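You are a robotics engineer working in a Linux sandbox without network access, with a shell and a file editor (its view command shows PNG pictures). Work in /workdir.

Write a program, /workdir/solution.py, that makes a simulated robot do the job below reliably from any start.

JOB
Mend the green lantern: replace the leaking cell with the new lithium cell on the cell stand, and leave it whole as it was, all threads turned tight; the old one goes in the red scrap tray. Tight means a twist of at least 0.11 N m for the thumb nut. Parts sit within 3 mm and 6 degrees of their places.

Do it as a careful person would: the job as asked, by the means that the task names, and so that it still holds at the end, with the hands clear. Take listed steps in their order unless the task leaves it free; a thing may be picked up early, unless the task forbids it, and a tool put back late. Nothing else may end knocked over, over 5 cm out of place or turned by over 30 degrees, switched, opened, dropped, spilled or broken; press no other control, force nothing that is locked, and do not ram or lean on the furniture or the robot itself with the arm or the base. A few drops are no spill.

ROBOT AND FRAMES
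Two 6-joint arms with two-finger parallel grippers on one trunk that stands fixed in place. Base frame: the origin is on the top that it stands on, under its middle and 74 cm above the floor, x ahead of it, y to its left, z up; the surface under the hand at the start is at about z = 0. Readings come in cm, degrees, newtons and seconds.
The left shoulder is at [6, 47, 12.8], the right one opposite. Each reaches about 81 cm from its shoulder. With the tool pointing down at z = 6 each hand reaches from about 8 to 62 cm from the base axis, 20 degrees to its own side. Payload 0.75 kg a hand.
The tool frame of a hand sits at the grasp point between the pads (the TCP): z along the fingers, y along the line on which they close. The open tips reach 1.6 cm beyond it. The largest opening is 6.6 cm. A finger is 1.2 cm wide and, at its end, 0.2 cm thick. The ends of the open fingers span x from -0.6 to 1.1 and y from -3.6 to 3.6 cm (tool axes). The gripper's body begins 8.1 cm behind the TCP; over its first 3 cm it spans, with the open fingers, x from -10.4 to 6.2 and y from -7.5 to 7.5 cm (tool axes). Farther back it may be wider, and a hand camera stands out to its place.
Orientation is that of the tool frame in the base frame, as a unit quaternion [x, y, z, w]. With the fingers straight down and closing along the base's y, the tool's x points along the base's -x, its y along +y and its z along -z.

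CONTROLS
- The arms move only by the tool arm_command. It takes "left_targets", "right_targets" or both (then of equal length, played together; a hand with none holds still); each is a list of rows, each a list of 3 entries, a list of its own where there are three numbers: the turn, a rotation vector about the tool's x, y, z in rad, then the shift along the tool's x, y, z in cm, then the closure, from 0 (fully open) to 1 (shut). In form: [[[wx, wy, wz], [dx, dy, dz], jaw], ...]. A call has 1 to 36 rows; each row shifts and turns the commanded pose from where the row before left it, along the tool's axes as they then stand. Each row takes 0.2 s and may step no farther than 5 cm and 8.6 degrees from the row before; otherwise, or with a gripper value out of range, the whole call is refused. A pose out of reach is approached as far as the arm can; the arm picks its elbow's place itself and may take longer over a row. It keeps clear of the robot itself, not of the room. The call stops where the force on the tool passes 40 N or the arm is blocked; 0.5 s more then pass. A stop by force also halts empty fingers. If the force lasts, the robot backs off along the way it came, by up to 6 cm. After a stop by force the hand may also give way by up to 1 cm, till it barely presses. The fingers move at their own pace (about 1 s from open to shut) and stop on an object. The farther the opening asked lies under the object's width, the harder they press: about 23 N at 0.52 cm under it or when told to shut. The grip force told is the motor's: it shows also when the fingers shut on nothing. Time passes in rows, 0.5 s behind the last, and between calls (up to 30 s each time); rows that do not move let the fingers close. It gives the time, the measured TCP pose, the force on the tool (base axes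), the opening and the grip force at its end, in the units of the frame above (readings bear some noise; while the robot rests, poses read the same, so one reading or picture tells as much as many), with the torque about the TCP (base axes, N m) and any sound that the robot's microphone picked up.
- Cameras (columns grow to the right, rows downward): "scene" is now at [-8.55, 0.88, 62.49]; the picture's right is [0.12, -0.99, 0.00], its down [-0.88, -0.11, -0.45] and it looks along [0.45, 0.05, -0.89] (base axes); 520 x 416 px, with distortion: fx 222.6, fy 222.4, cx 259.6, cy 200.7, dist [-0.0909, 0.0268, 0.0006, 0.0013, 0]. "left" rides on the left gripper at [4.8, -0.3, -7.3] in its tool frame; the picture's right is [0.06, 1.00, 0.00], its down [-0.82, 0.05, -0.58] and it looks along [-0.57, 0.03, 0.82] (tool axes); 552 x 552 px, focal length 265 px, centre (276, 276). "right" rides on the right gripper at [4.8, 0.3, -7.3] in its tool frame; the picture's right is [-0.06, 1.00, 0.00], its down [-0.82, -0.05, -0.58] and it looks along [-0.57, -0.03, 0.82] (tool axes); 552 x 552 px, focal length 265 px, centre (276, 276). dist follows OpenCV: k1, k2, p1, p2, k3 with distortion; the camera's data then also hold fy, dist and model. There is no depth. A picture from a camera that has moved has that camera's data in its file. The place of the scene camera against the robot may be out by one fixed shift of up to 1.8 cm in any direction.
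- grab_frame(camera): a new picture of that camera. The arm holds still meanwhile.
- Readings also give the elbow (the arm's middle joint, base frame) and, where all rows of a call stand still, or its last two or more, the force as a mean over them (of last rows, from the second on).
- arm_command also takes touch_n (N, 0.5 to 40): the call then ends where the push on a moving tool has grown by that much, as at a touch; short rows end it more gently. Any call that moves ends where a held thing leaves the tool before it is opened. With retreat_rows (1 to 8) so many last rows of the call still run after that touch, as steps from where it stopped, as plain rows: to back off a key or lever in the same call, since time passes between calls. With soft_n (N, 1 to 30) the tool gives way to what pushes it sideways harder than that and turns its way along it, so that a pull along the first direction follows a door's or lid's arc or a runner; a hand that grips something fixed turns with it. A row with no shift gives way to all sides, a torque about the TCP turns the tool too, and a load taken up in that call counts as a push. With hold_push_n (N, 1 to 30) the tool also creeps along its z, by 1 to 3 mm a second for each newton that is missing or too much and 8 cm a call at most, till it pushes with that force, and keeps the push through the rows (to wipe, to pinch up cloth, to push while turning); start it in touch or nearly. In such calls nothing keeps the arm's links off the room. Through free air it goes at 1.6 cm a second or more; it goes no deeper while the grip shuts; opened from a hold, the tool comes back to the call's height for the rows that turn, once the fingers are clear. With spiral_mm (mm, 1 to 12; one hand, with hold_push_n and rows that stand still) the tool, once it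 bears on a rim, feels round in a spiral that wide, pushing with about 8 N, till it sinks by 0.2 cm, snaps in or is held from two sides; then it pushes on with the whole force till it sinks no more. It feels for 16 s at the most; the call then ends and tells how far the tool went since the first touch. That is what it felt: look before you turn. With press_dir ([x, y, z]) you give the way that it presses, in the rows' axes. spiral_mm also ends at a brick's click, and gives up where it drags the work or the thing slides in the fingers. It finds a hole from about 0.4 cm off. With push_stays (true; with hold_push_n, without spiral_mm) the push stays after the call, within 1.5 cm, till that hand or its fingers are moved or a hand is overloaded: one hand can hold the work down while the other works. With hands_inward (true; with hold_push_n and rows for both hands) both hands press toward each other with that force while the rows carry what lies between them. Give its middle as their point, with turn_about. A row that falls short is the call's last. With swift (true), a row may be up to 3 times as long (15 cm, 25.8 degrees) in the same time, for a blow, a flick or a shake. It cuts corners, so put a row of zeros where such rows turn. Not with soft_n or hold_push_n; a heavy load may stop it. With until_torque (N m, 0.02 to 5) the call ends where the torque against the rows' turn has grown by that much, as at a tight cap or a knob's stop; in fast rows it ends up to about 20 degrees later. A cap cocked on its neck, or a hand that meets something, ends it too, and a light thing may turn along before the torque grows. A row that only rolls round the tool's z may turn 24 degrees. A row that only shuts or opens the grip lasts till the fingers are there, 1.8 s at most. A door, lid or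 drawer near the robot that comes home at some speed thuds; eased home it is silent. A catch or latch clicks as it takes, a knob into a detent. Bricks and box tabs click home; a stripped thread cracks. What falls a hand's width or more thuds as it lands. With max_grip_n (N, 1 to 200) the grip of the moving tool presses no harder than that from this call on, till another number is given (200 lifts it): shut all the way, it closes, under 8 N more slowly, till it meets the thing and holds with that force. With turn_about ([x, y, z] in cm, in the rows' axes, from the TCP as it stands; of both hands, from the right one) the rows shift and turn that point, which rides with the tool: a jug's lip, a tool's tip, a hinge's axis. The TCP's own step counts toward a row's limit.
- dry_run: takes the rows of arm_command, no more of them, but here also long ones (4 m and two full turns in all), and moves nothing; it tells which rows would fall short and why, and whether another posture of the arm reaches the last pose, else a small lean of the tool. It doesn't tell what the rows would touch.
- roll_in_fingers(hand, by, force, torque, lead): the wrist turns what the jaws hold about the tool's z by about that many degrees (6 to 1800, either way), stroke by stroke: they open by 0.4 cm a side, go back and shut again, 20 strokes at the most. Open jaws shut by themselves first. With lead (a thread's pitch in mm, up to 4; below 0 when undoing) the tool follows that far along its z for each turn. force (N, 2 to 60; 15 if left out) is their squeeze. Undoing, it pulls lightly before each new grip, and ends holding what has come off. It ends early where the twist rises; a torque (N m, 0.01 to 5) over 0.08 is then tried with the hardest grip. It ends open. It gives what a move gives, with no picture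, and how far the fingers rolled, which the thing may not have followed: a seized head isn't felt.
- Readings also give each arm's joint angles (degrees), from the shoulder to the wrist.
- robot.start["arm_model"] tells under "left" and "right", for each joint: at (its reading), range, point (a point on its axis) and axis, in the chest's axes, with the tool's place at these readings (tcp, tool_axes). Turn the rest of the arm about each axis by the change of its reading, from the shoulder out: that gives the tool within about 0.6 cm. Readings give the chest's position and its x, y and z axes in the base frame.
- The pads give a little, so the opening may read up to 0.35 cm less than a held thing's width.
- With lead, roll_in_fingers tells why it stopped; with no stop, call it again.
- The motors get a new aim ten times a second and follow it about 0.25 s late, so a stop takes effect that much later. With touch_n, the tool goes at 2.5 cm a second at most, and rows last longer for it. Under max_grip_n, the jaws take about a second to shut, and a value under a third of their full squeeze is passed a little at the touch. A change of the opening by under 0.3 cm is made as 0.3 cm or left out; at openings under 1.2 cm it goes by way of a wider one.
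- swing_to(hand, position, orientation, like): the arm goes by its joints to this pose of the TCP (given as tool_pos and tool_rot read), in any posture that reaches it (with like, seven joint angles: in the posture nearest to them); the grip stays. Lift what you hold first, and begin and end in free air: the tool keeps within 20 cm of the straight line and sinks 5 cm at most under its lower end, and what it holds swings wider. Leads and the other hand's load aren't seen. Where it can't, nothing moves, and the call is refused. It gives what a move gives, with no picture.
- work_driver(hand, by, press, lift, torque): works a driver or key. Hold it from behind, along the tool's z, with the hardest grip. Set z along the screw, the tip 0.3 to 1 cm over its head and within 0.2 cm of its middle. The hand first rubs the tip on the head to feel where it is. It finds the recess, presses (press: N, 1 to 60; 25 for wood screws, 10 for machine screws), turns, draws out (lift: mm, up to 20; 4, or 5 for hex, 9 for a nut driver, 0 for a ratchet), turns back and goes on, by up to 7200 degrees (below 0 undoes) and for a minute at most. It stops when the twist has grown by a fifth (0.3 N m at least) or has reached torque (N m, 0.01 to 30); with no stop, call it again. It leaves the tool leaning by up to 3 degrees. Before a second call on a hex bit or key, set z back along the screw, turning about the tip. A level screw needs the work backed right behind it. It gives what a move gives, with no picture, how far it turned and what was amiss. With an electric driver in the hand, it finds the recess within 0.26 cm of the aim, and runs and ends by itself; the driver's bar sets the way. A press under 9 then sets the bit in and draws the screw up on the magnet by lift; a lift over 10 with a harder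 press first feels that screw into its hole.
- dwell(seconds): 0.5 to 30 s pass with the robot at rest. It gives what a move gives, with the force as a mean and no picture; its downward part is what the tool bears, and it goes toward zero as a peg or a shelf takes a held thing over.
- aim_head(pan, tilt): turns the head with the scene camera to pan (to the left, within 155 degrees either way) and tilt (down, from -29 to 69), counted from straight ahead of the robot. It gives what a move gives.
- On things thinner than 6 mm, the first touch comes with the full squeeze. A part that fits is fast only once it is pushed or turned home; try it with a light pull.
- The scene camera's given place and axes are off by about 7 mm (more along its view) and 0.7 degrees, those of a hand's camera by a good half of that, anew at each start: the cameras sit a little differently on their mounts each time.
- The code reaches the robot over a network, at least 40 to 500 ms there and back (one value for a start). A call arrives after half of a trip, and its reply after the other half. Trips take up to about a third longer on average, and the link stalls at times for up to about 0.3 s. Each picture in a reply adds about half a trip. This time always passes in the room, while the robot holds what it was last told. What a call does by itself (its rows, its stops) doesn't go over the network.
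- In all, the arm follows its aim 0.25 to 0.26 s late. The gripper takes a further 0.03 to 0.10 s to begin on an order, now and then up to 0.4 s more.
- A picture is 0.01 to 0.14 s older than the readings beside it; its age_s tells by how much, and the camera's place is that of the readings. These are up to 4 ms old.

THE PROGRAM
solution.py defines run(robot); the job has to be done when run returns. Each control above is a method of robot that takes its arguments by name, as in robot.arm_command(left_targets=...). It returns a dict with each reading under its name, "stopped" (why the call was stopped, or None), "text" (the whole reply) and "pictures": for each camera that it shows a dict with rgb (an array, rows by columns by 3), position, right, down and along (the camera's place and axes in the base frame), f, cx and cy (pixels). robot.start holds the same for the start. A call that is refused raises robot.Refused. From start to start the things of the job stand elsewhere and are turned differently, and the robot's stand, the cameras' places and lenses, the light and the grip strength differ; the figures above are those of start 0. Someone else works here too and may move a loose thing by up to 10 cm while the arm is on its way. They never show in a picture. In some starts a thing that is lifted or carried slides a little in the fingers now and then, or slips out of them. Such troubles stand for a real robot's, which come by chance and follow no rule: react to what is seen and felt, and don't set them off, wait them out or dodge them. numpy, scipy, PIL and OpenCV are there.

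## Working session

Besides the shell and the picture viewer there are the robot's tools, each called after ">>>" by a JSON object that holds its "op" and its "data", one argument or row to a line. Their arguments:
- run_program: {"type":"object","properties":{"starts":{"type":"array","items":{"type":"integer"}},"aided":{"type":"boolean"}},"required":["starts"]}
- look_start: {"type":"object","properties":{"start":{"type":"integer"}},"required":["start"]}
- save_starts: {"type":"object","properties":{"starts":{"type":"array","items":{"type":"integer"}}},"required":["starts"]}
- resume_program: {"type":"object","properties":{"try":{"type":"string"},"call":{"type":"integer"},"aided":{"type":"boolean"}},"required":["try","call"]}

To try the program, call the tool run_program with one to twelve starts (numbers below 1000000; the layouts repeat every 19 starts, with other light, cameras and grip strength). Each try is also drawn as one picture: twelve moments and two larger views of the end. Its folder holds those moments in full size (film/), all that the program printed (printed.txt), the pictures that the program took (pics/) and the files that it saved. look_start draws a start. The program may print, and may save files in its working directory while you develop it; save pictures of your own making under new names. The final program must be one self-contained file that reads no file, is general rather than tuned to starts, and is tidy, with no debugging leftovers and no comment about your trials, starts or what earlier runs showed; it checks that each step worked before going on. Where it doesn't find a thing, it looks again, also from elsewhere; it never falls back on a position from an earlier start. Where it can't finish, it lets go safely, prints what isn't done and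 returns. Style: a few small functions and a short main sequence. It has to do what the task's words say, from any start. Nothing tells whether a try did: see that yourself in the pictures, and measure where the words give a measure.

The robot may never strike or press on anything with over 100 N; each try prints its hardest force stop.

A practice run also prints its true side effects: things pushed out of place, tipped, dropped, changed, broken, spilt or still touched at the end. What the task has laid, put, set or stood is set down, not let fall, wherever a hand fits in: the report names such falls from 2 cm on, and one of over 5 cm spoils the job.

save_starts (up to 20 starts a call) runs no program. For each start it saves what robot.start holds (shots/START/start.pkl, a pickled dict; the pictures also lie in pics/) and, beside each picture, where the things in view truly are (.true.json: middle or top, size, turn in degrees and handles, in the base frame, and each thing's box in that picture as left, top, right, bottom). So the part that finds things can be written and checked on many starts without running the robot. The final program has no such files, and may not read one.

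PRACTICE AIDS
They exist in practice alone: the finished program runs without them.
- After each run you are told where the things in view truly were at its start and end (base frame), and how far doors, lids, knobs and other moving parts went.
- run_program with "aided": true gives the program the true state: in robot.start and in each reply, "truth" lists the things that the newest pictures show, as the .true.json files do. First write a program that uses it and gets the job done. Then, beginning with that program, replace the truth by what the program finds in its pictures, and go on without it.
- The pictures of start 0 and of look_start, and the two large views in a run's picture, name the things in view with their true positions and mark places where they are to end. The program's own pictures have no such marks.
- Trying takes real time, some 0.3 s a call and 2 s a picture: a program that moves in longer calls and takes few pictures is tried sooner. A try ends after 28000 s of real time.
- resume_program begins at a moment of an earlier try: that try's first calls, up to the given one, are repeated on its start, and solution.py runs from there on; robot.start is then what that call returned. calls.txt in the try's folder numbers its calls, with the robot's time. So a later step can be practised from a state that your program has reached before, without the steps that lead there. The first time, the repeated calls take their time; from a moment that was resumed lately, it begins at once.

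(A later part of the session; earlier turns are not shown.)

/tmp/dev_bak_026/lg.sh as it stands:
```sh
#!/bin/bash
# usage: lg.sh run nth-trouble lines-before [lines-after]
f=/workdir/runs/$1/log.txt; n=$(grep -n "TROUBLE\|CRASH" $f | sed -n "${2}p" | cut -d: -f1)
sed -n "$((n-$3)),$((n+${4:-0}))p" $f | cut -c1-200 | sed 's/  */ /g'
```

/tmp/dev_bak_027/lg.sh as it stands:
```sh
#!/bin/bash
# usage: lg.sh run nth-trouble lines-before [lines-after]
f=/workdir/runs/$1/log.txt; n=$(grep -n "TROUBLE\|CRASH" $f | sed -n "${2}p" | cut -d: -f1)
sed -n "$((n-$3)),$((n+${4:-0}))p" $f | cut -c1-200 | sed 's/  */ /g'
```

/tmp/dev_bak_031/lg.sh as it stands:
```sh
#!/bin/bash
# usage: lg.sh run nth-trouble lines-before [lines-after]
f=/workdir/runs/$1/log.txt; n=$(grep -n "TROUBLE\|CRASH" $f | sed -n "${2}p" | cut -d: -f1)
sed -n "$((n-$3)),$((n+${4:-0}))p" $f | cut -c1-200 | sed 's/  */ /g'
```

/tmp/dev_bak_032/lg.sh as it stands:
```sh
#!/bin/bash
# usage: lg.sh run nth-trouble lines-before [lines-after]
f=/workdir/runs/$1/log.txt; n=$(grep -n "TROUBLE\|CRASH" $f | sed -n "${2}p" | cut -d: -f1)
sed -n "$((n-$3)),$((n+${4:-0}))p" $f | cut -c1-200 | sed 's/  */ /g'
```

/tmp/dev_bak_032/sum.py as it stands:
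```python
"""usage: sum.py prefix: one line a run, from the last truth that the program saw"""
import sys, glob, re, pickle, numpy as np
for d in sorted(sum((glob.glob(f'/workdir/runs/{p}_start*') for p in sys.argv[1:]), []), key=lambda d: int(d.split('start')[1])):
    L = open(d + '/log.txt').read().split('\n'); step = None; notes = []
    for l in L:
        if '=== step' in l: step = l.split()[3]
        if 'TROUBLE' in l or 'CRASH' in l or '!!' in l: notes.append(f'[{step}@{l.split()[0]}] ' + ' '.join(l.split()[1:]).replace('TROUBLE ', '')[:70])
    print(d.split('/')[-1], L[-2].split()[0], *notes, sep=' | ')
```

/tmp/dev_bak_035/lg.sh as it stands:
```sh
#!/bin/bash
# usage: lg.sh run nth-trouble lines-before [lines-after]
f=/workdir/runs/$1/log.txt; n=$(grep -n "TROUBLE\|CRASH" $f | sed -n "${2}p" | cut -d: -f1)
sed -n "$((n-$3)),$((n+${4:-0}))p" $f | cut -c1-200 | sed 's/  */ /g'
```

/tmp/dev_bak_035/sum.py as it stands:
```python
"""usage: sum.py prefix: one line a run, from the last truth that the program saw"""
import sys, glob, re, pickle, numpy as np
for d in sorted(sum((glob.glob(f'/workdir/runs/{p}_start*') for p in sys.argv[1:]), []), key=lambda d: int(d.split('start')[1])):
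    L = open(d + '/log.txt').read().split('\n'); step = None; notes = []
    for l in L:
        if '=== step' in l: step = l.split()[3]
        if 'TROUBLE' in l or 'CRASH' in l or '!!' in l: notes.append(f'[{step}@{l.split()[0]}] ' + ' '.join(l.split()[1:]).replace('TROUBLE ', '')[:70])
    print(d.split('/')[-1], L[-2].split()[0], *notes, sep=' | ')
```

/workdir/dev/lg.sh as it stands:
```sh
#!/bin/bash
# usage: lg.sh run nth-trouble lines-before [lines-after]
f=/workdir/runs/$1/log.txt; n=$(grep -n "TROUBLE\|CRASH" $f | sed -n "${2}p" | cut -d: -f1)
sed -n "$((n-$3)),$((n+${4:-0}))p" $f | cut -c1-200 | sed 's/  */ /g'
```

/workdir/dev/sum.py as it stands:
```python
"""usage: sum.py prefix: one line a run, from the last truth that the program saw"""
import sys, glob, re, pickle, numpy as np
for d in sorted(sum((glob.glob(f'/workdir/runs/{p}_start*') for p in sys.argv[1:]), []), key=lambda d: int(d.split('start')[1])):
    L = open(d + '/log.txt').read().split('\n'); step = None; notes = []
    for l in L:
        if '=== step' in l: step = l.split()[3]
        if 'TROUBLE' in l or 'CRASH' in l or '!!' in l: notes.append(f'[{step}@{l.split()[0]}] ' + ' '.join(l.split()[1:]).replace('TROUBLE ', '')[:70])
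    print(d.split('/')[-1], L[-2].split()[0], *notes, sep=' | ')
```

>>> {"op": "run_program", "data": {
  "starts": [66,67,68,69,70,71,72,73,74,75,76,77],
  "aided": true
}}

```text
start 66: the program ran to its end; ended at 1458 s after 740 calls; force stops 0; side effects: none; picture: runs/035_start66/film.png
truly, at the start (base frame, cm): lantern base middle [38.0, 0.8, 7.6], turned -23.0 degrees; lithium cell middle [25.7, 10.4, 3.3], turned -54.0 degrees; cell cover middle [38.0, 0.8, 5.9], turned -23.0 degrees; reflector disc middle [38.0, 0.8, 8.1], turned -23.0 degrees; diode tower middle [38.0, 0.8, 10.3], turned -23.0 degrees; lantern globe middle [38.0, 0.8, 10.1], turned -23.0 degrees; lantern hood middle [38.0, 0.8, 13.0], turned -23.0 degrees; thumb nut middle [38.0, 0.8, 14.8], turned -23.0 degrees; red scrap tray top [32.5, -20.0, 0.4], turned -90.0 degrees; scrap tray middle [32.5, -20.0, 1.4], turned -90.0 degrees; travel adapter middle [45.0, 17.0, 2.3], turned -82.0 degrees; cell stand middle [32.0, 30.0, 1.0], turned -90.0 degrees; leaflet middle [59.5, 10.8, 13.3], turned -88.0 degrees; light bulb middle [25.0, -43.0, 2.9], turned -8.0 degrees
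truly, at the end (base frame, cm): lantern base middle [38.2, 0.5, 7.6], turned -23.0 degrees; cell cover middle [38.2, 0.5, 5.9], turned -23.0 degrees; reflector disc middle [38.2, 0.6, 8.1], turned -22.0 degrees; lantern globe middle [38.1, 0.6, 10.1], turned -23.0 degrees; lantern hood middle [38.1, 0.6, 13.0], turned -24.0 degrees; thumb nut middle [38.2, 0.5, 14.8], turned -61.0 degrees; leaking cell middle [31.6, -23.3, 3.7], turned 92.0 degrees; red scrap tray top [32.5, -20.0, 0.4], turned -90.0 degrees; light bulb middle [25.0, -43.0, 2.9], turned -8.0 degrees; cell stand middle [32.0, 30.0, 1.0], turned -90.0 degrees; scrap tray middle [32.5, -20.0, 1.4], turned -90.0 degrees; travel adapter middle [45.0, 17.0, 2.3], turned -82.0 degrees
Trying to put the leaking cell in the tray: the leaking cell does not stand where it was put.
The lantern is mended.

start 67: the program ran to its end; ended at 1382 s after 609 calls; force stops 0; side effects: none; picture: runs/035_start67/film.png
truly, at the start (base frame, cm): lantern base middle [35.9, 13.0, 7.6], turned -105.0 degrees; lithium cell middle [31.6, 21.4, 3.3], turned -51.0 degrees; cell cover middle [35.9, 13.0, 5.9], turned -105.0 degrees; reflector disc middle [35.9, 13.0, 8.1], turned -105.0 degrees; lantern globe middle [35.9, 13.0, 10.1], turned -105.0 degrees; lantern hood middle [35.9, 13.0, 13.0], turned -105.0 degrees; thumb nut middle [35.9, 13.0, 14.8], turned -105.0 degrees; red scrap tray top [36.3, -0.5, 0.4], turned 5.0 degrees; cell stand middle [32.0, 30.0, 1.0], turned -90.0 degrees; travel adapter middle [45.0, 17.0, 2.3], turned -82.0 degrees; light bulb middle [25.0, -43.0, 2.9], turned -8.0 degrees; scrap tray middle [36.3, -0.5, 1.4], turned 5.0 degrees; leaflet middle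 [61.2, 1.7, 13.3], turned -96.0 degrees
truly, at the end (base frame, cm): lantern base middle [35.9, 13.0, 7.6], turned -104.0 degrees; cell cover middle [35.9, 13.0, 5.9], turned -105.0 degrees; reflector disc middle [35.8, 13.0, 8.1], turned -103.0 degrees; lantern globe middle [35.9, 13.1, 10.1], turned -105.0 degrees; lantern hood middle [35.8, 13.0, 13.0], turned -102.0 degrees; thumb nut middle [35.9, 13.0, 14.8], turned -82.0 degrees; leaking cell middle [33.3, 0.0, 3.7], turned 146.0 degrees; red scrap tray top [36.3, -0.5, 0.4], turned 5.0 degrees; light bulb middle [25.0, -43.0, 2.9], turned -8.0 degrees; cell stand middle [32.0, 30.0, 1.0], turned -90.0 degrees; travel adapter middle [45.0, 17.0, 2.3], turned -82.0 degrees
The lantern is mended.

start 68: the program ran to its end; ended at 1560 s after 737 calls; force stops 0; side effects: none; picture: runs/035_start68/film.png
truly, at the start (base frame, cm): lantern base middle [31.9, 3.2, 7.6], turned -103.0 degrees; lithium cell middle [19.8, 1.7, 3.3], turned -132.0 degrees; cell cover middle [31.9, 3.2, 5.9], turned -103.0 degrees; reflector disc middle [31.9, 3.2, 8.1], turned -103.0 degrees; diode tower middle [31.9, 3.2, 10.3], turned -103.0 degrees; lantern globe middle [31.9, 3.2, 10.1], turned -103.0 degrees; lantern hood middle [31.9, 3.2, 13.0], turned -103.0 degrees; thumb nut middle [31.9, 3.2, 14.8], turned -103.0 degrees; red scrap tray top [32.5, -25.0, 0.4], turned -90.0 degrees; scrap tray middle [32.5, -25.0, 1.4], turned -90.0 degrees; cell stand middle [32.0, 25.0, 1.0], turned -90.0 degrees; travel adapter middle [45.0, 12.0, 2.3], turned -82.0 degrees; leaflet middle [58.9, 1.3, 13.3], turned -91.0 degrees; light bulb middle [25.0, -48.0, 2.9], turned -8.0 degrees
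truly, at the end (base frame, cm): lantern base middle [32.1, 3.3, 7.6], turned -103.0 degrees; cell cover middle [32.0, 3.2, 5.9], turned -103.0 degrees; reflector disc middle [32.0, 3.3, 8.1], turned -103.0 degrees; lantern globe middle [32.0, 3.2, 10.1], turned -103.0 degrees; lantern hood middle [32.0, 3.3, 13.0], turned -103.0 degrees; thumb nut middle [32.1, 3.3, 14.8], turned 180.0 degrees; leaking cell middle [31.6, -27.9, 3.7], turned 63.0 degrees; red scrap tray top [32.5, -25.0, 0.4], turned -90.0 degrees; light bulb middle [25.0, -48.0, 2.9], turned -8.0 degrees; cell stand middle [32.0, 25.0, 1.0], turned -90.0 degrees; scrap tray middle [32.5, -25.0, 1.4], turned -90.0 degrees; travel adapter middle [45.0, 12.0, 2.3], turned -82.0 degrees
The lantern is mended.

start 69: the program ran to its end; ended at 1438 s after 737 calls; force stops 0; side effects: none; picture: runs/035_start69/film.png
truly, at the start (base frame, cm): lantern base middle [17.3, 12.8, 7.6], turned -78.0 degrees; lithium cell middle [39.8, 10.1, 3.3], turned -3.0 degrees; cell cover middle [17.3, 12.8, 5.9], turned -78.0 degrees; reflector disc middle [17.3, 12.8, 8.1], turned -78.0 degrees; lantern globe middle [17.3, 12.8, 10.1], turned -78.0 degrees; lantern hood middle [17.3, 12.8, 13.0], turned -78.0 degrees; thumb nut middle [17.3, 12.8, 14.8], turned -78.0 degrees; red scrap tray top [32.7, -1.5, 0.4], turned -173.0 degrees; cell stand middle [32.0, 30.0, 1.0], turned -90.0 degrees; light bulb middle [25.0, -43.0, 2.9], turned -8.0 degrees; travel adapter middle [45.0, 17.0, 2.3], turned -82.0 degrees; scrap tray middle [32.7, -1.5, 1.4], turned -173.0 degrees; leaflet middle [62.6, 5.3, 13.3], turned -89.0 degrees
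truly, at the end (base frame, cm): lantern base middle [17.3, 12.7, 7.6], turned -78.0 degrees; cell cover middle [17.4, 12.8, 5.9], turned -78.0 degrees; reflector disc middle [17.4, 12.8, 8.1], turned -79.0 degrees; lantern globe middle [17.4, 12.9, 10.1], turned -74.0 degrees; lantern hood middle [17.3, 12.8, 13.0], turned -64.0 degrees; thumb nut middle [17.3, 12.7, 14.8], turned -141.0 degrees; leaking cell middle [29.5, -0.8, 3.7], turned 116.0 degrees; red scrap tray top [32.7, -1.5, 0.4], turned -173.0 degrees; light bulb middle [25.0, -43.0, 2.9], turned -8.0 degrees; cell stand middle [32.0, 30.0, 1.0], turned -90.0 degrees; travel adapter middle [45.0, 17.0, 2.3], turned -82.0 degrees
Trying to put the cover back with all that stands on it: something is in the way of the left hand.
The lantern is mended.

start 70: the program ran to its end; ended at 1136 s after 474 calls; force stops 0; side effects: none; picture: runs/035_start70/film.png
truly, at the start (base frame, cm): lantern base middle [30.8, 2.8, 7.6], turned -128.0 degrees; lithium cell middle [44.8, -4.2, 3.3], turned 69.0 degrees; cell cover middle [30.8, 2.8, 5.9], turned -128.0 degrees; reflector disc middle [30.8, 2.8, 8.1], turned -128.0 degrees; diode tower middle [30.8, 2.8, 10.3], turned -128.0 degrees; lantern globe middle [30.8, 2.8, 10.1], turned -128.0 degrees; lantern hood middle [30.8, 2.8, 13.0], turned -128.0 degrees; thumb nut middle [30.8, 2.8, 14.8], turned -128.0 degrees; red scrap tray top [32.5, -30.0, 0.4], turned -90.0 degrees; cell stand middle [32.0, 20.0, 1.0], turned -90.0 degrees; travel adapter middle [45.0, 7.0, 2.3], turned -82.0 degrees; scrap tray middle [32.5, -30.0, 1.4], turned -90.0 degrees; leaflet middle [61.1, -1.0, 13.3], turned -84.0 degrees
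truly, at the end (base frame, cm): lantern base middle [28.7, 6.0, 7.6], turned -114.0 degrees; lithium cell middle [29.5, 7.9, 3.8], turned -114.0 degrees; lithium cell middle [44.8, -4.2, 3.3], turned 69.0 degrees; cell cover middle [14.9, 12.3, 1.7], turned -76.0 degrees; reflector disc middle [15.0, 12.3, 3.9], turned -76.0 degrees; lantern globe middle [14.9, 12.3, 5.9], turned -75.0 degrees; lantern hood middle [14.9, 12.3, 8.8], turned -75.0 degrees; thumb nut middle [21.0, 19.9, 0.8], turned -143.0 degrees; leaking cell middle [31.4, -32.9, 3.7], turned 55.0 degrees; red scrap tray top [32.5, -30.0, 0.4], turned -90.0 degrees; light bulb middle [25.0, -53.0, 2.9], turned -8.0 degrees; scrap tray middle [32.5, -30.0, 1.4], turned -90.0 degrees; cell stand middle [32.0, 20.0, 1.0], turned -90.0 degrees
Trying to put the leaking cell in the tray: the leaking cell does not stand where it was put.
Trying to put the new cell in the lantern: the new cell has moved.
Trying to put the new cell in the lantern: the new cell has moved.
Trying to put the new cell in the lantern: the new cell has moved.
Trying to put the new cell in the lantern: the new cell has moved.
Not done: put the new cell in the lantern; put the cover back with all that stands on it; put back what has come off the cover; put the thumb nut on the rod; turn the thumb nut tight; stand the lantern where it was.

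start 71: the program ran to its end; ended at 1470 s after 761 calls; force stops 0; side effects: none; picture: runs/035_start71/film.png
truly, at the start (base frame, cm): lantern base middle [35.7, 7.1, 7.6], turned -67.0 degrees; lithium cell middle [17.3, 1.6, 3.3], turned 140.0 degrees; cell cover middle [35.7, 7.1, 5.9], turned -67.0 degrees; reflector disc middle [35.7, 7.1, 8.1], turned -67.0 degrees; diode tower middle [35.7, 7.1, 10.3], turned -67.0 degrees; lantern globe middle [35.7, 7.1, 10.1], turned -67.0 degrees; lantern hood middle [35.7, 7.1, 13.0], turned -67.0 degrees; thumb nut middle [35.7, 7.1, 14.8], turned -67.0 degrees; red scrap tray top [40.0, -7.7, 0.4], turned 14.0 degrees; cell stand middle [32.0, 20.0, 1.0], turned -90.0 degrees; scrap tray middle [40.0, -7.7, 1.4], turned 14.0 degrees; travel adapter middle [45.0, 7.0, 2.3], turned -82.0 degrees; leaflet middle [60.9, 3.3, 13.3], turned -87.0 degrees
truly, at the end (base frame, cm): lantern base middle [35.5, 7.1, 7.6], turned -67.0 degrees; cell cover middle [35.5, 7.2, 5.9], turned -67.0 degrees; reflector disc middle [35.6, 7.2, 8.1], turned -67.0 degrees; diode tower middle [35.6, 7.2, 10.2], turned -66.0 degrees; lantern globe middle [35.6, 7.2, 10.1], turned -67.0 degrees; lantern hood middle [35.6, 7.2, 13.0], turned -69.0 degrees; thumb nut middle [35.5, 7.1, 14.8], turned -149.0 degrees; leaking cell middle [37.3, -9.5, 3.7], turned 62.0 degrees; red scrap tray top [40.0, -7.7, 0.4], turned 14.0 degrees; light bulb middle [25.0, -53.0, 2.9], turned -8.0 degrees; cell stand middle [32.0, 20.0, 1.0], turned -90.0 degrees
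The lantern is mended.

start 72: the program ran to its end; ended at 1538 s after 649 calls; force stops 0; side effects: none; picture: runs/035_start72/film.png
truly, at the start (base frame, cm): lantern base middle [30.8, 0.0, 7.6], turned -109.0 degrees; lithium cell middle [19.9, 0.9, 3.3], turned -175.0 degrees; cell cover middle [30.8, 0.0, 5.9], turned -109.0 degrees; reflector disc middle [30.8, 0.0, 8.1], turned -109.0 degrees; lantern globe middle [30.8, 0.0, 10.1], turned -109.0 degrees; lantern hood middle [30.8, 0.0, 13.0], turned -109.0 degrees; thumb nut middle [30.8, 0.0, 14.8], turned -109.0 degrees; red scrap tray top [27.5, -35.0, 0.4], turned -90.0 degrees; travel adapter middle [40.0, 2.0, 2.3], turned -82.0 degrees; cell stand middle [27.0, 15.0, 1.0], turned -90.0 degrees; leaflet middle [54.8, -13.1, 13.3], turned -90.0 degrees; scrap tray middle [27.5, -35.0, 1.4], turned -90.0 degrees
truly, at the end (base frame, cm): lantern base middle [16.9, 7.7, 7.6], turned -85.0 degrees; lithium cell middle [16.7, 9.8, 3.8], turned -85.0 degrees; lithium cell middle [35.0, 10.1, 3.3], turned 5.0 degrees; cell cover middle [23.5, 27.8, 1.7], turned -48.0 degrees; reflector disc middle [23.5, 27.8, 3.9], turned -47.0 degrees; lantern globe middle [23.5, 27.8, 5.9], turned -48.0 degrees; lantern hood middle [23.5, 27.8, 8.8], turned -48.0 degrees; thumb nut middle [11.5, 21.6, 0.8], turned 178.0 degrees; leaking cell middle [26.3, -38.1, 3.7], turned 76.0 degrees; red scrap tray top [27.5, -35.0, 0.4], turned -90.0 degrees; scrap tray middle [27.5, -35.0, 1.4], turned -90.0 degrees; light bulb middle [20.0, -58.0, 2.9], turned -8.0 degrees; cell stand middle [27.0, 15.0, 1.0], turned -90.0 degrees; leaflet middle [54.8, -13.1, 13.3], turned -90.0 degrees
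Trying to put the new cell in the lantern: a place is out of reach.
Trying to put the new cell in the lantern: a place is out of reach.
Trying to put the new cell in the lantern: a place is out of reach.
Trying to put the new cell in the lantern: a place is out of reach.
Not done: put the new cell in the lantern; put the cover back with all that stands on it; put back what has come off the cover; put the thumb nut on the rod; turn the thumb nut tight; stand the lantern where it was.

start 73: the program ran to its end; ended at 1208 s after 649 calls; force stops 0; side effects: none; picture: runs/035_start73/film.png
truly, at the start (base frame, cm): lantern base middle [43.6, 20.2, 7.6], turned -57.0 degrees; lithium cell middle [22.8, 3.9, 3.3], turned -50.0 degrees; cell cover middle [43.6, 20.2, 5.9], turned -57.0 degrees; reflector disc middle [43.6, 20.2, 8.1], turned -57.0 degrees; diode tower middle [43.6, 20.2, 10.3], turned -57.0 degrees; lantern globe middle [43.6, 20.2, 10.1], turned -57.0 degrees; lantern hood middle [43.6, 20.2, 13.0], turned -57.0 degrees; thumb nut middle [43.6, 20.2, 14.8], turned -57.0 degrees; red scrap tray top [31.8, -13.3, 0.4], turned -139.0 degrees; light bulb middle [25.0, -58.0, 2.9], turned -8.0 degrees; cell stand middle [32.0, 15.0, 1.0], turned -90.0 degrees
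truly, at the end (base frame, cm): lantern base middle [45.0, 19.5, 7.6], turned -54.0 degrees; cell cover middle [45.0, 19.5, 5.9], turned -54.0 degrees; reflector disc middle [45.0, 19.5, 8.1], turned -54.0 degrees; diode tower middle [45.0, 19.5, 10.2], turned -54.0 degrees; lantern globe middle [45.0, 19.5, 10.1], turned -54.0 degrees; lantern hood middle [45.0, 19.5, 13.0], turned -53.0 degrees; thumb nut middle [45.0, 19.5, 14.8], turned -129.0 degrees; leaking cell middle [30.0, -15.9, 3.7], turned 107.0 degrees; red scrap tray top [31.8, -13.3, 0.4], turned -139.0 degrees; light bulb middle [25.0, -58.0, 2.9], turned -8.0 degrees; scrap tray middle [31.8, -13.3, 1.4], turned -139.0 degrees; cell stand middle [32.0, 15.0, 1.0], turned -90.0 degrees; leaflet middle [61.1, -14.9, 13.3], turned -94.0 degrees
The lantern is mended.

start 74: the program ran to its end; ended at 1254 s after 639 calls; force stops 0; side effects: none; picture: runs/035_start74/film.png
truly, at the start (base frame, cm): lantern base middle [16.0, 15.0, 7.6], turned -48.0 degrees; lithium cell middle [38.8, 9.2, 3.3], turned -141.0 degrees; cell cover middle [16.0, 15.0, 5.9], turned -48.0 degrees; reflector disc middle [16.0, 15.0, 8.1], turned -48.0 degrees; lantern globe middle [16.0, 15.0, 10.1], turned -48.0 degrees; lantern hood middle [16.0, 15.0, 13.0], turned -48.0 degrees; thumb nut middle [16.0, 15.0, 14.8], turned -48.0 degrees; red scrap tray top [25.4, -5.0, 0.4], turned -7.0 degrees; light bulb middle [25.0, -58.0, 2.9], turned -8.0 degrees; cell stand middle [32.0, 15.0, 1.0], turned -90.0 degrees
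truly, at the end (base frame, cm): lantern base middle [15.9, 15.0, 7.6], turned -48.0 degrees; cell cover middle [16.0, 15.0, 5.9], turned -48.0 degrees; reflector disc middle [15.9, 15.0, 8.1], turned -49.0 degrees; lantern globe middle [15.9, 15.0, 10.1], turned -49.0 degrees; lantern hood middle [16.0, 15.0, 13.0], turned -49.0 degrees; thumb nut middle [15.9, 15.0, 14.8], turned -101.0 degrees; leaking cell middle [22.6, -3.7, 3.7], turned 108.0 degrees; red scrap tray top [25.4, -5.0, 0.4], turned -7.0 degrees; light bulb middle [25.0, -58.0, 2.9], turned -8.0 degrees; cell stand middle [32.0, 15.0, 1.0], turned -90.0 degrees
The lantern is mended.

start 75: the program ran to its end; ended at 1589 s after 676 calls; force stops 0; side effects: none; picture: runs/035_start75/film.png
truly, at the start (base frame, cm): lantern base middle [42.3, -8.7, 7.6], turned -20.0 degrees; lithium cell middle [32.0, 4.7, 3.3], turned -142.0 degrees; cell cover middle [42.3, -8.7, 5.9], turned -20.0 degrees; reflector disc middle [42.3, -8.7, 8.1], turned -20.0 degrees; diode tower middle [42.3, -8.7, 10.3], turned -20.0 degrees; lantern globe middle [42.3, -8.7, 10.1], turned -20.0 degrees; lantern hood middle [42.3, -8.7, 13.0], turned -20.0 degrees; thumb nut middle [42.3, -8.7, 14.8], turned -20.0 degrees; red scrap tray top [32.5, -30.0, 0.4], turned -90.0 degrees; scrap tray middle [32.5, -30.0, 1.4], turned -90.0 degrees; travel adapter middle [45.0, 7.0, 2.3], turned -82.0 degrees; cell stand middle [32.0, 20.0, 1.0], turned -90.0 degrees; leaflet middle [62.4, 3.3, 13.3], turned -92.0 degrees; light bulb middle [25.0, -53.0, 2.9], turned -8.0 degrees
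truly, at the end (base frame, cm): lantern base middle [42.3, -8.7, 7.6], turned -20.0 degrees; lithium cell middle [44.2, -9.3, 3.8], turned -44.0 degrees; cell cover middle [42.3, -8.7, 5.9], turned -20.0 degrees; reflector disc middle [42.3, -8.6, 8.1], turned -21.0 degrees; diode tower middle [42.2, -8.7, 10.2], turned -19.0 degrees; lantern globe middle [42.3, -8.5, 10.1], turned -20.0 degrees; lantern hood middle [42.3, -8.6, 13.0], turned -17.0 degrees; thumb nut middle [42.3, -8.7, 14.8], turned -178.0 degrees; leaking cell middle [31.7, -33.0, 3.7], turned -152.0 degrees; red scrap tray top [32.5, -30.0, 0.4], turned -90.0 degrees; light bulb middle [25.0, -53.0, 2.9], turned -8.0 degrees; scrap tray middle [32.5, -30.0, 1.4], turned -90.0 degrees; cell stand middle [32.0, 20.0, 1.0], turned -90.0 degrees
The lantern is mended.

start 76: the program ran to its end; ended at 1406 s after 744 calls; force stops 0; side effects: none; picture: runs/035_start76/film.png
truly, at the start (base frame, cm): lantern base middle [29.8, 1.1, 7.6], turned -91.0 degrees; lithium cell middle [32.4, 14.2, 3.3], turned -135.0 degrees; cell cover middle [29.8, 1.1, 5.9], turned -91.0 degrees; reflector disc middle [29.8, 1.1, 8.1], turned -91.0 degrees; lantern globe middle [29.8, 1.1, 10.1], turned -91.0 degrees; lantern hood middle [29.8, 1.1, 13.0], turned -91.0 degrees; thumb nut middle [29.8, 1.1, 14.8], turned -91.0 degrees; red scrap tray top [32.5, -25.0, 0.4], turned -90.0 degrees; travel adapter middle [45.0, 12.0, 2.3], turned -82.0 degrees; scrap tray middle [32.5, -25.0, 1.4], turned -90.0 degrees; cell stand middle [32.0, 25.0, 1.0], turned -90.0 degrees; leaflet middle [63.1, -7.1, 13.3], turned -91.0 degrees
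truly, at the end (base frame, cm): lantern base middle [29.8, 1.1, 7.6], turned -91.0 degrees; cell cover middle [29.8, 1.1, 5.9], turned -91.0 degrees; reflector disc middle [29.8, 1.1, 8.1], turned -92.0 degrees; lantern globe middle [29.7, 1.1, 10.1], turned -91.0 degrees; lantern hood middle [29.8, 1.1, 13.0], turned -91.0 degrees; thumb nut middle [29.8, 1.1, 14.8], turned -154.0 degrees; leaking cell middle [31.4, -28.1, 3.7], turned 64.0 degrees; red scrap tray top [32.6, -25.0, 0.4], turned -90.0 degrees; light bulb middle [25.0, -48.0, 2.9], turned -8.0 degrees; cell stand middle [32.0, 25.0, 1.0], turned -90.0 degrees; scrap tray middle [32.6, -25.0, 1.4], turned -90.0 degrees; travel adapter middle [45.0, 12.0, 2.3], turned -82.0 degrees
The lantern is mended.

start 77: the program ran to its end; ended at 1430 s after 714 calls; force stops 0; side effects: none; picture: runs/035_start77/film.png
truly, at the start (base frame, cm): lantern base middle [26.8, 8.4, 7.6], turned -51.0 degrees; lithium cell middle [24.6, 18.1, 3.3], turned -48.0 degrees; cell cover middle [26.8, 8.4, 5.9], turned -51.0 degrees; reflector disc middle [26.8, 8.4, 8.1], turned -51.0 degrees; diode tower middle [26.8, 8.4, 10.3], turned -51.0 degrees; lantern globe middle [26.8, 8.4, 10.1], turned -51.0 degrees; lantern hood middle [26.8, 8.4, 13.0], turned -51.0 degrees; thumb nut middle [26.8, 8.4, 14.8], turned -51.0 degrees; red scrap tray top [34.0, -9.5, 0.4], turned 58.0 degrees; cell stand middle [32.0, 25.0, 1.0], turned -90.0 degrees; scrap tray middle [34.0, -9.5, 1.4], turned 58.0 degrees; travel adapter middle [45.0, 12.0, 2.3], turned -82.0 degrees; leaflet middle [60.3, 11.9, 13.3], turned -86.0 degrees
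truly, at the end (base frame, cm): lantern base middle [26.7, 8.6, 7.6], turned -51.0 degrees; cell cover middle [26.7, 8.6, 5.9], turned -51.0 degrees; reflector disc middle [26.7, 8.6, 8.1], turned -49.0 degrees; lantern globe middle [26.7, 8.6, 10.1], turned -49.0 degrees; lantern hood middle [26.7, 8.5, 13.0], turned -48.0 degrees; thumb nut middle [26.7, 8.6, 14.8], turned -98.0 degrees; leaking cell middle [31.3, -11.8, 3.7], turned 80.0 degrees; red scrap tray top [34.0, -9.5, 0.4], turned 58.0 degrees; light bulb middle [25.0, -48.0, 2.9], turned -8.0 degrees; cell stand middle [32.0, 25.0, 1.0], turned -90.0 degrees; travel adapter middle [45.0, 12.0, 2.3], turned -82.0 degrees; scrap tray middle [34.0, -9.5, 1.4], turned 58.0 degrees
The lantern is mended.
```

```bash
cd /workdir && python3 dev/sum.py 035; echo; dev/lg.sh 035_start70 2 45 3
```

```text
035_start66 | 740 | [5@394] the leaking cell does not stand where it was put
035_start67 | 609
035_start68 | 737
035_start69 | 737 | [7@408] something is in the way of the left hand
035_start70 | 474 | [5@399] the leaking cell does not stand where it was put | [6@417] the new cell has moved | [6@434] the new cell has moved | [6@451] the new cell has moved | [6@468] the new cell has moved
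035_start71 | 761
035_start72 | 649 | [6@435] a place is out of reach | [6@496] a place is out of reach | [6@558] a place is out of reach | [6@620] a place is out of reach
035_start73 | 649
035_start74 | 639
035_start75 | 676
035_start76 | 744
035_start77 | 714

 382 measure tray True [ 32.48 -29.52 0. ] 90.84 None proud 0.03 true [32.5, -30.0] z0.0 yaw -90.0 tilt 0
 383 r move [ 31.6 -32.5 23.26] err [-0.06 0.06 -0.08] [-0.5 -0. 0. ] F [1.5, 1.2, -0.7] w 1.63
 384 r move [ 31.6 -32.5 9.23] err [-0.22 -0.03 -0.07] [-0.1 0.3 -0.2] F [-1.6, -1.6, -2.2] w 1.63
 388 hold leaking cell [ 0.49 -0.02 1.89] axis [-7.18 -0.11] true [31.0, -33.0] z3.5 yaw 58.0 tilt 0 est [ 31.27 -32.63 4.87] z 1.64 w 1.63
 388 hold leaking cell [ 0.49 -0.02 1.89] axis [-7.18 -0.11] true [31.0, -33.0] z3.5 yaw 58.0 tilt 0 est [ 31.27 -32.63 4.87] z 1.64 w 1.63
 389 r move [ 31.73 -32.39 9.03] err [-0.05 0.02 0.04] [-0.1 0.1 -0.2] F [-2.1, -1.0, -2.0] w 1.63
 390 r PUSH [ 31.73 -32.39 8.66] err [ 0.06 -0.02 0.04] [ 0.1 -0. 0. ] F [0.3, 0.0, -1.0] w 1.63
 391 r PUSH [ 31.73 -32.39 8.25] err [ 0.05 0.13 -0.02] [-0.2 -0.1 -0. ] F [0.8, -0.1, -1.2] w 1.63
 392 r PUSH [ 31.73 -32.39 7.85] err [0.05 0.04 0.03] [-0.2 -0.3 -0.1] F [-0.8, -0.4, -0.2] w 1.63
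 393 r PUSH [ 31.73 -32.39 7.44] err [ 0.04 -0. -0.01] [-0.1 -0.2 -0. ] F [-0.6, -0.5, -1.6] w 1.63
 394 r PUSH [ 31.73 -32.39 7.03] err [ 0.11 -0.01 -0.01] [ 0.1 -0.2 0. ] F [1.7, 0.8, -0.8] w 1.63
 395 r PUSH [ 31.84 -32.4 7.02] err [0.02 0.01 0.01] [-0. -0. 0.1] F [-1.0, -0.1, -0.9] w 1.63
 396 r grip 3.3 -> 3.33 0.1 [ 31.86 -32.38 7.04]
 397 r move [ 31.84 -32.4 10.42] err [ 0.02 -0. -0.07] [-0.1 0. 0.1] F [0.3, -0.6, 0.1] w 3.33
 399 fit #69 n2 q 0.4 [ 31.9 -32.49 0.09] d [0.23 0.03 0.09] yaw 29.48 lean 0.02
 399 fit #69 n2 wide q 0.49 [ 31.76 -32.55 0.33] d [ 0.09 -0.03 0.33] yaw 29.48 lean 0.03
 399 spot [ 28.91 -29.98 0. ] 0.88
 399 fit #69 n2 wide q 0.25 [ 27.8 -28.23 0.01] d [-1.11 1.75 0.01] yaw 29.48 lean 0.03
 399 measure leaking cell False [ 31.67 -32.52 -0. ] 29.48 None proud 0.88 true [31.4, -32.9] z0.4 yaw 55.0 tilt 0
 399 TROUBLE the leaking cell does not stand where it was put
 400 l grip 4.83 -> 4.83 0.2 [31.87 47.07 24.98]
 401 l move [31.87 47.07 24.98] err [ 0. -0.01 0. ] [ 0.3 -0.1 -0. ] F [1.0, -0.7, 0.2] w 4.83
 402 r grip 4.83 -> 4.83 0.0 [ 31.89 -32.4 10.4 ]
 403 r move [ 31.89 -32.4 19.5 ] err [-0.01 -0.04 -0. ] [-0.1 -0.1 0.1] F [-0.2, -1.4, -0.7] w 4.83
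 403 === step 5 scrap_old_cell clock 958.3
 403 === step 6 fit_new_cell clock 958.3
 404 l move [31.99 47. 25. ] err [-0.05 0. -0.16] [ 0.5 0.1 -0.1] F [0.7, -1.5, -0.6] w 4.83
 405 l move [31.99 47. 25. ] err [-0.02 0.01 -0.02] [0.1 0.1 0.1] F [-0.5, 0.5, -0.3] w 4.83
 406 r move [ 31.97 -47. 25. ] err [ 0.02 0.09 -0.08] [-0.4 -0.1 -0. ] F [1.1, -0.1, -0.2] w 4.83
 408 free place new cell [16. -2. 0.]
 409 r grip 6.6 -> 6.59 0.1 [ 32. -46.93 24.96]
 410 r move [44.59 -4.74 19.5 ] err [ 0.23 -0.05 -0.16] [0.1 0.2 0.2] F [2.9, 2.6, 1.8] w 6.59
 412 fit #70 n2 q 0.39 [44.78 -3.63 0.04] d [0.19 1.1 0.04] yaw -0.0 lean 0.04
 412 fit #70 n2 wide q 0.54 [45.13 -3.16 -0.01] d [ 0.54 1.57 -0.01] yaw 0.0 lean 0.08
 412 spot [45.25 -3. 0. ] 0.92
 412 fit #70 n2 wide q 0.54 [45.13 -3.16 -0.03] d [-0.12 -0.16 -0.03] yaw 0.0 lean 0.08
 412 measure new cell True [45.12 -3.16 0. ] 0.0 None proud -0.03 true [44.8, -4.2] z0.0 yaw 69.0 tilt 0
 413 r move [43.22 -5.29 19.5 ] err [ 0.11 -0.01 -0.15] [ 0. 0.4 -0. ] F [0.4, -1.2, -1.4] w 6.59
 414 r move [45.21 -3.05 9.37] err [ 0.05 -0.04 -0.08] [0. 0.2 0.2] F [0.9, 1.1, 0.0] w 6.59
 415 r grip 3.3 -> 3.3 0.1 [45.27 -3.1 9.3 ]
 417 fit #71 n2 q 0.38 [45.43 -2.97 0.07] d [0.31 0.18 0.07] yaw -0.0 lean 0.01
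 417 fit #71 n2 wide q 0.45 [45.33 -3.09 0.46] d [0.21 0.07 0.46] yaw -0.0 lean 0.08
 417 spot [45.75 -2.75 0. ] 1.0
 417 fit #71 n2 wide q 0.45 [45.33 -3.09 0.47] d [-0.42 -0.34 0.47] yaw 0.0 lean 0.08
 417 measure new cell False [45.12 -3.16 0. ] 0.0 None proud -0.03 true [44.8, -4.2] z0.0 yaw 69.0 tilt 0
 417 TROUBLE the new cell has moved
 418 l grip 6.33 -> 6.34 0.1 [31.95 47.03 25.08]
 419 l move [31.95 47.03 25.08] err [-0. -0. -0.01] [ 0. 0. -0.] F [1.0, -0.6, 1.5] w 6.34
 420 r grip 4.8 -> 4.8 0.1 [45.3 -3.09 9.38]
```

```bash
cd /workdir && dev/lg.sh 035_start72 1 40 30
```

```text
 395 fit #67 n2 q 0.57 [ 26.76 -37.97 0.09] d [-0.27 -0.1 0.09] yaw 23.66 lean 0.03
 395 fit #67 n2 wide q 0.72 [ 26.6 -38.06 0.39] d [-0.43 -0.19 0.39] yaw 23.66 lean 0.03
 395 measure leaking cell True [ 26.6 -38.06 0. ] 23.66 None proud 0.39 true [26.3, -38.1] z0.4 yaw 76.0 tilt 0
 395 === step 6 fit_new_cell clock 904.3
 396 r move [ 26.67 -37.95 19.5 ] err [-0.06 -0.05 -0.17] [ 0.1 0.1 -0.1] F [1.0, -0.7, -0.9] w 3.25
 397 r move [ 31.99 -47. 25. ] err [-0.1 0.11 0.07] [-0.2 -0.2 -0. ] F [-2.2, 0.5, -1.6] w 3.25
 398 l move [16.8 7.34 19.5 ] err [ 0.15 0.11 -0.13] [-0.3 0.3 -0.1] F [0.1, 0.0, -0.5] w 3.25
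 400 fit #68 n5 q 0.8 [16.86 7.28 -0.13] d [ 0.07 -0.06 -0.13] yaw 94.04 lean 0.43
 400 measure lantern True [16.78 7.34 0. ] 94.04 None proud -0.13 true [16.9, 7.7] z0.0 yaw -85.0 tilt 0
 401 l move [16.93 5.23 19. ] err [ 0.05 0.03 -0.04] [0.3 0.1 0. ] F [0.3, 0.0, -0.7] w 3.25
 403 fit #69 n5 q 0.77 [16.76 7.26 -0.09] d [-0.02 -0.08 -0.09] yaw 94.16 lean 0.21
 404 l move [16.98 5.25 19.5 ] err [ 0.04 -0.02 0.14] [-0.1 0. -0. ] F [0.8, -2.3, 1.2] w 3.25
 405 l move [16.93 5.23 19. ] err [ 0.05 0.05 -0.12] [-0.1 -0.1 0.2] F [0.9, -0.3, -1.0] w 3.25
 407 fit #70 n5 q 0.78 [16.85 7.35 -0.1 ] d [ 0.07 0.01 -0.1 ] yaw 94.14 lean 0.38
 408 l move [17. 5.28 19.5 ] err [ 0.03 0.08 -0.02] [-0.1 0.1 -0. ] F [1.0, -0.6, -0.4] w 3.25
 409 l move [16.93 5.23 19. ] err [ 0.02 0.08 -0.28] [-0.3 -0.2 0. ] F [-0.3, 2.2, -1.8] w 3.25
 411 fit #71 n5 q 0.81 [16.8 7.35 -0.09] d [ 0.02 0.01 -0.09] yaw 93.86 lean 0.06
 411 pinpoint [16.8 7.32 0. ] 94.05 true [16.9, 7.7] z0.0 yaw -85.0 tilt 0
 412 l grip 6.6 -> 6.55 0.0 [16.94 5.29 18.79]
 413 l move [16.94 5.29 19.5 ] err [ 0.02 -0.02 -0.02] [ 0.1 0. -0. ] F [-0.8, 0.1, -1.2] w 6.55
 414 l move [20. 0.35 19.5 ] err [0. 0.07 0.27] [-0. -0.1 -0. ] F [0.5, -1.7, 1.1] w 6.55
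 416 fit #72 n2 q 0.79 [19.33 0.43 -0.01] d [-0.66 0.08 -0.01] yaw -0.0 lean 0.09
 416 measure new cell True [19.32 0.43 0. ] -0.0 None proud -0.01 true [19.5, 0.8] z0.0 yaw -172.0 tilt 0
 418 l move [19.24 0.54 19.5 ] err [ 0.09 -0.04 -0. ] [ 0. 0. -0.2] F [1.4, -1.9, 1.3] w 6.55
 419 l move [19.24 0.54 9.37] err [ 0.04 -0.05 -0.02] [ 0.1 0.1 -0.1] F [1.0, -1.5, 0.7] w 6.55
 420 l grip 3.3 -> 3.25 0.0 [19.28 0.49 9.36]
 422 fit #73 n2 q 0.75 [19.28 0.37 0.06] d [-0.05 -0.05 0.06] yaw -0.0 lean 0.13
 422 fit #73 n2 wide q 0.74 [19.29 0.36 0.11] d [-0.03 -0.07 0.11] yaw -0.0 lean 0.15
 422 measure new cell True [19.28 0.36 0. ] -0.0 None proud 0.06 true [19.5, 0.8] z0.0 yaw -172.0 tilt 0
 423 l move [19.2 0.47 9.37] err [0.03 0.01 0.01] [-0. 0.1 0.1] F [-1.3, 1.9, -0.3] w 3.25
 424 l move [19.2 0.47 9.37] err [-0.02 -0.02 0.04] [ 0.2 -0. 0.1] F [-1.1, 1.5, 0.0] w 3.25
 425 l move [19.2 0.47 6.62] err [-0.05 -0.06 -0.02] [ 0.1 0. -0.1] F [0.3, 0.1, -1.0] w 3.25
 426 l grip 0 -> 1.68 24.5 [19.18 0.42 6.62]
 427 l move [19.2 0.47 8.62] err [-0.05 -0.02 -0.33] [ 0.2 -0.2 0.1] F [0.5, -3.9, -0.9] w 1.68
 429 hold new cell [0.29 0. 0.67] axis [-6.93 -0.11] true [19.4, 0.9] z1.7 yaw -172.0 tilt 1 est [19.28 0.32 4.32] z 1.9 w 1.68
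 430 l move [19.17 0.47 14.2 ] err [-0.01 0.11 0.19] [-0. 0.1 -0. ] F [-0.6, 2.5, -2.5] w 1.68
 431 l move [19.16 0.58 22.83] err [-0.03 0.05 0.19] [-0.1 0.2 0.1] F [-0.8, 2.8, -1.8] w 1.68
 433 l move [16.87 6.3 23.01] err [-0.06 0.1 -0.06] [ 0. -0. 0.2] F [0.2, 2.6, -2.8] w 1.68
 435 hold new cell [ 0.34 -0.01 0.61] axis [-6.93 -0.11] true [16.9, 6.7] z16.4 yaw 156.0 tilt 1 est [16.81 6.15 19.12] z 16.7 w 1.68
 435 fit #75 n5 q 0.76 [16.72 7.37 -0.15] d [-0.08 0.05 -0.15] yaw 93.73 lean 0.18
 435 TROUBLE a place is out of reach
 437 hold new cell [ 0.34 -0.01 0.61] axis [-6.93 -0.11] true [16.9, 6.7] z16.5 yaw 156.0 tilt 1 est [16.83 6.14 19.14] z 16.72 w 1.68
 438 l move [16.8 6.41 23.06] err [0.01 0. 0.02] [ 0. 0. -0.] F [0.4, 1.4, -1.6] w 1.68
 439 l move [16.88 4.05 23.08] err [0.08 0.05 0.08] [-0.1 0.2 -0.3] F [1.5, -1.0, -0.4] w 1.68
 441 l move [32.01 47. 25. ] err [-0.1 -0.06 -0.35] [0.7 0.2 0.1] F [0.4, -0.7, -1.2] w 1.68
 442 r move [ 31.99 -47. 25. ] err [ 0.02 -0.01 0.01] [-0. -0.1 -0.1] F [-1.3, -0.3, -1.2] w 3.25
 444 free place new cell [35. 9.5 0. ]
 445 l move [35.17 9.3 22.77] err [ 0.17 0.17 -0.22] [ 0.1 0.4 -0.2] F [1.5, -2.2, 1.2] w 1.68
 446 l move [35.17 9.3 8.35] err [-0.13 0.07 -0.1 ] [-0.2 0.1 -0.1] F [-0.6, 1.3, -1.0] w 1.68
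 448 hold new cell [ 0.34 -0.01 0.61] axis [-6.93 -0.11] true [35.0, 10.0] z1.8 yaw 10.0 tilt 0 est [34.88 9.58 4.38] z 1.96 w 1.68
 449 l move [35.17 9.3 7.35] err [-0.03 0. -0.09] [0.1 0.2 0.2] F [2.1, -1.9, 0.1] w 1.68
 450 l PUSH [35.17 9.3 6.78] err [ 0. -0.01 -0.01] [-0. -0. 0.3] F [1.3, -1.4, 0.3] w 1.68
 451 l PUSH [35.17 9.3 6.3 ] err [-0.01 0.07 0.22] [-0. -0.1 0.1] F [-0.9, 1.4, -0.8] w 1.66
 452 l PUSH [35.17 9.3 5.82] err [ 0.13 -0.12 0.71] [-0. -0.9 0.1] F [-1.2, 1.9, 2.4] w 1.66
 453 l PUSH [35.3 9.18 6.53] err [ 0. 0.02 -0. ] [-0.1 0. 0.1] F [0.9, -0.8, -0.6] w 1.66
 454 l grip 3.3 -> 3.25 0.1 [35.3 9.2 6.54]
 455 l move [35.3 9.18 9.78] err [ 0.05 0.01 -0.05] [-0.1 -0.1 0. ] F [0.6, -1.7, 0.7] w 3.25
 457 fit #78 n2 q 0.62 [35.13 9.53 0.01] d [-0.08 0.2 0.01] yaw -52.5 lean 0.18
 457 fit #78 n2 wide q 0.62 [35.12 9.53 0.02] d [-0.08 0.2 0.02] yaw -52.5 lean 0.19
 457 measure new cell True [35.12 9.55 0. ] -52.5 None proud 0.02 true [35.2, 10.1] z0.0 yaw 9.0 tilt 0
 458 l grip 4.75 -> 4.77 0.0 [35.34 9.21 9.73]
 459 l move [35.34 9.21 19.5 ] err [-0.02 0.02 -0.03] [0.1 0.1 0.1] F [0.7, -1.0, -0.5] w 4.77
 460 r grip 4.75 -> 4.75 0.0 [ 31.99 -46.98 25.08]
 461 r move [ 31.99 -46.98 25.08] err [-0.01 0. -0.02] [-0. 0. 0.] F [1.5, -0.4, 1.0] w 4.75
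 461 === step 6 fit_new_cell clock 1080.5
 462 r move [ 31.99 -47. 25. ] err [ 0.05 -0.01 -0.09] [-0.2 0.2 -0. ] F [-0.1, 0.1, -0.4] w 4.75
 463 l move [16.8 7.32 19.5 ] err [ 0.01 0.07 -0.08] [-0.3 -0.1 -0.1] F [0.3, -0.4, 0.3] w 4.77
 465 fit #79 n5 q 0.8 [16.83 7.31 -0.12] d [ 0.02 -0.01 -0.12] yaw 93.99 lean 0.29
 465 measure lantern True [16.84 7.38 0. ] 93.99 None proud -0.12 true [16.9, 7.7] z0.0 yaw -85.0 tilt 0
 466 l move [16.98 5.26 19. ] err [-0. 0. 0.11] [-0.1 0.2 0.2] F [0.7, -2.6, 1.3] w 4.77
 468 fit #80 n5 q 0.75 [16.76 7.3 -0.11] d [-0.08 -0.08 -0.11] yaw 94.2 lean 0.23
```

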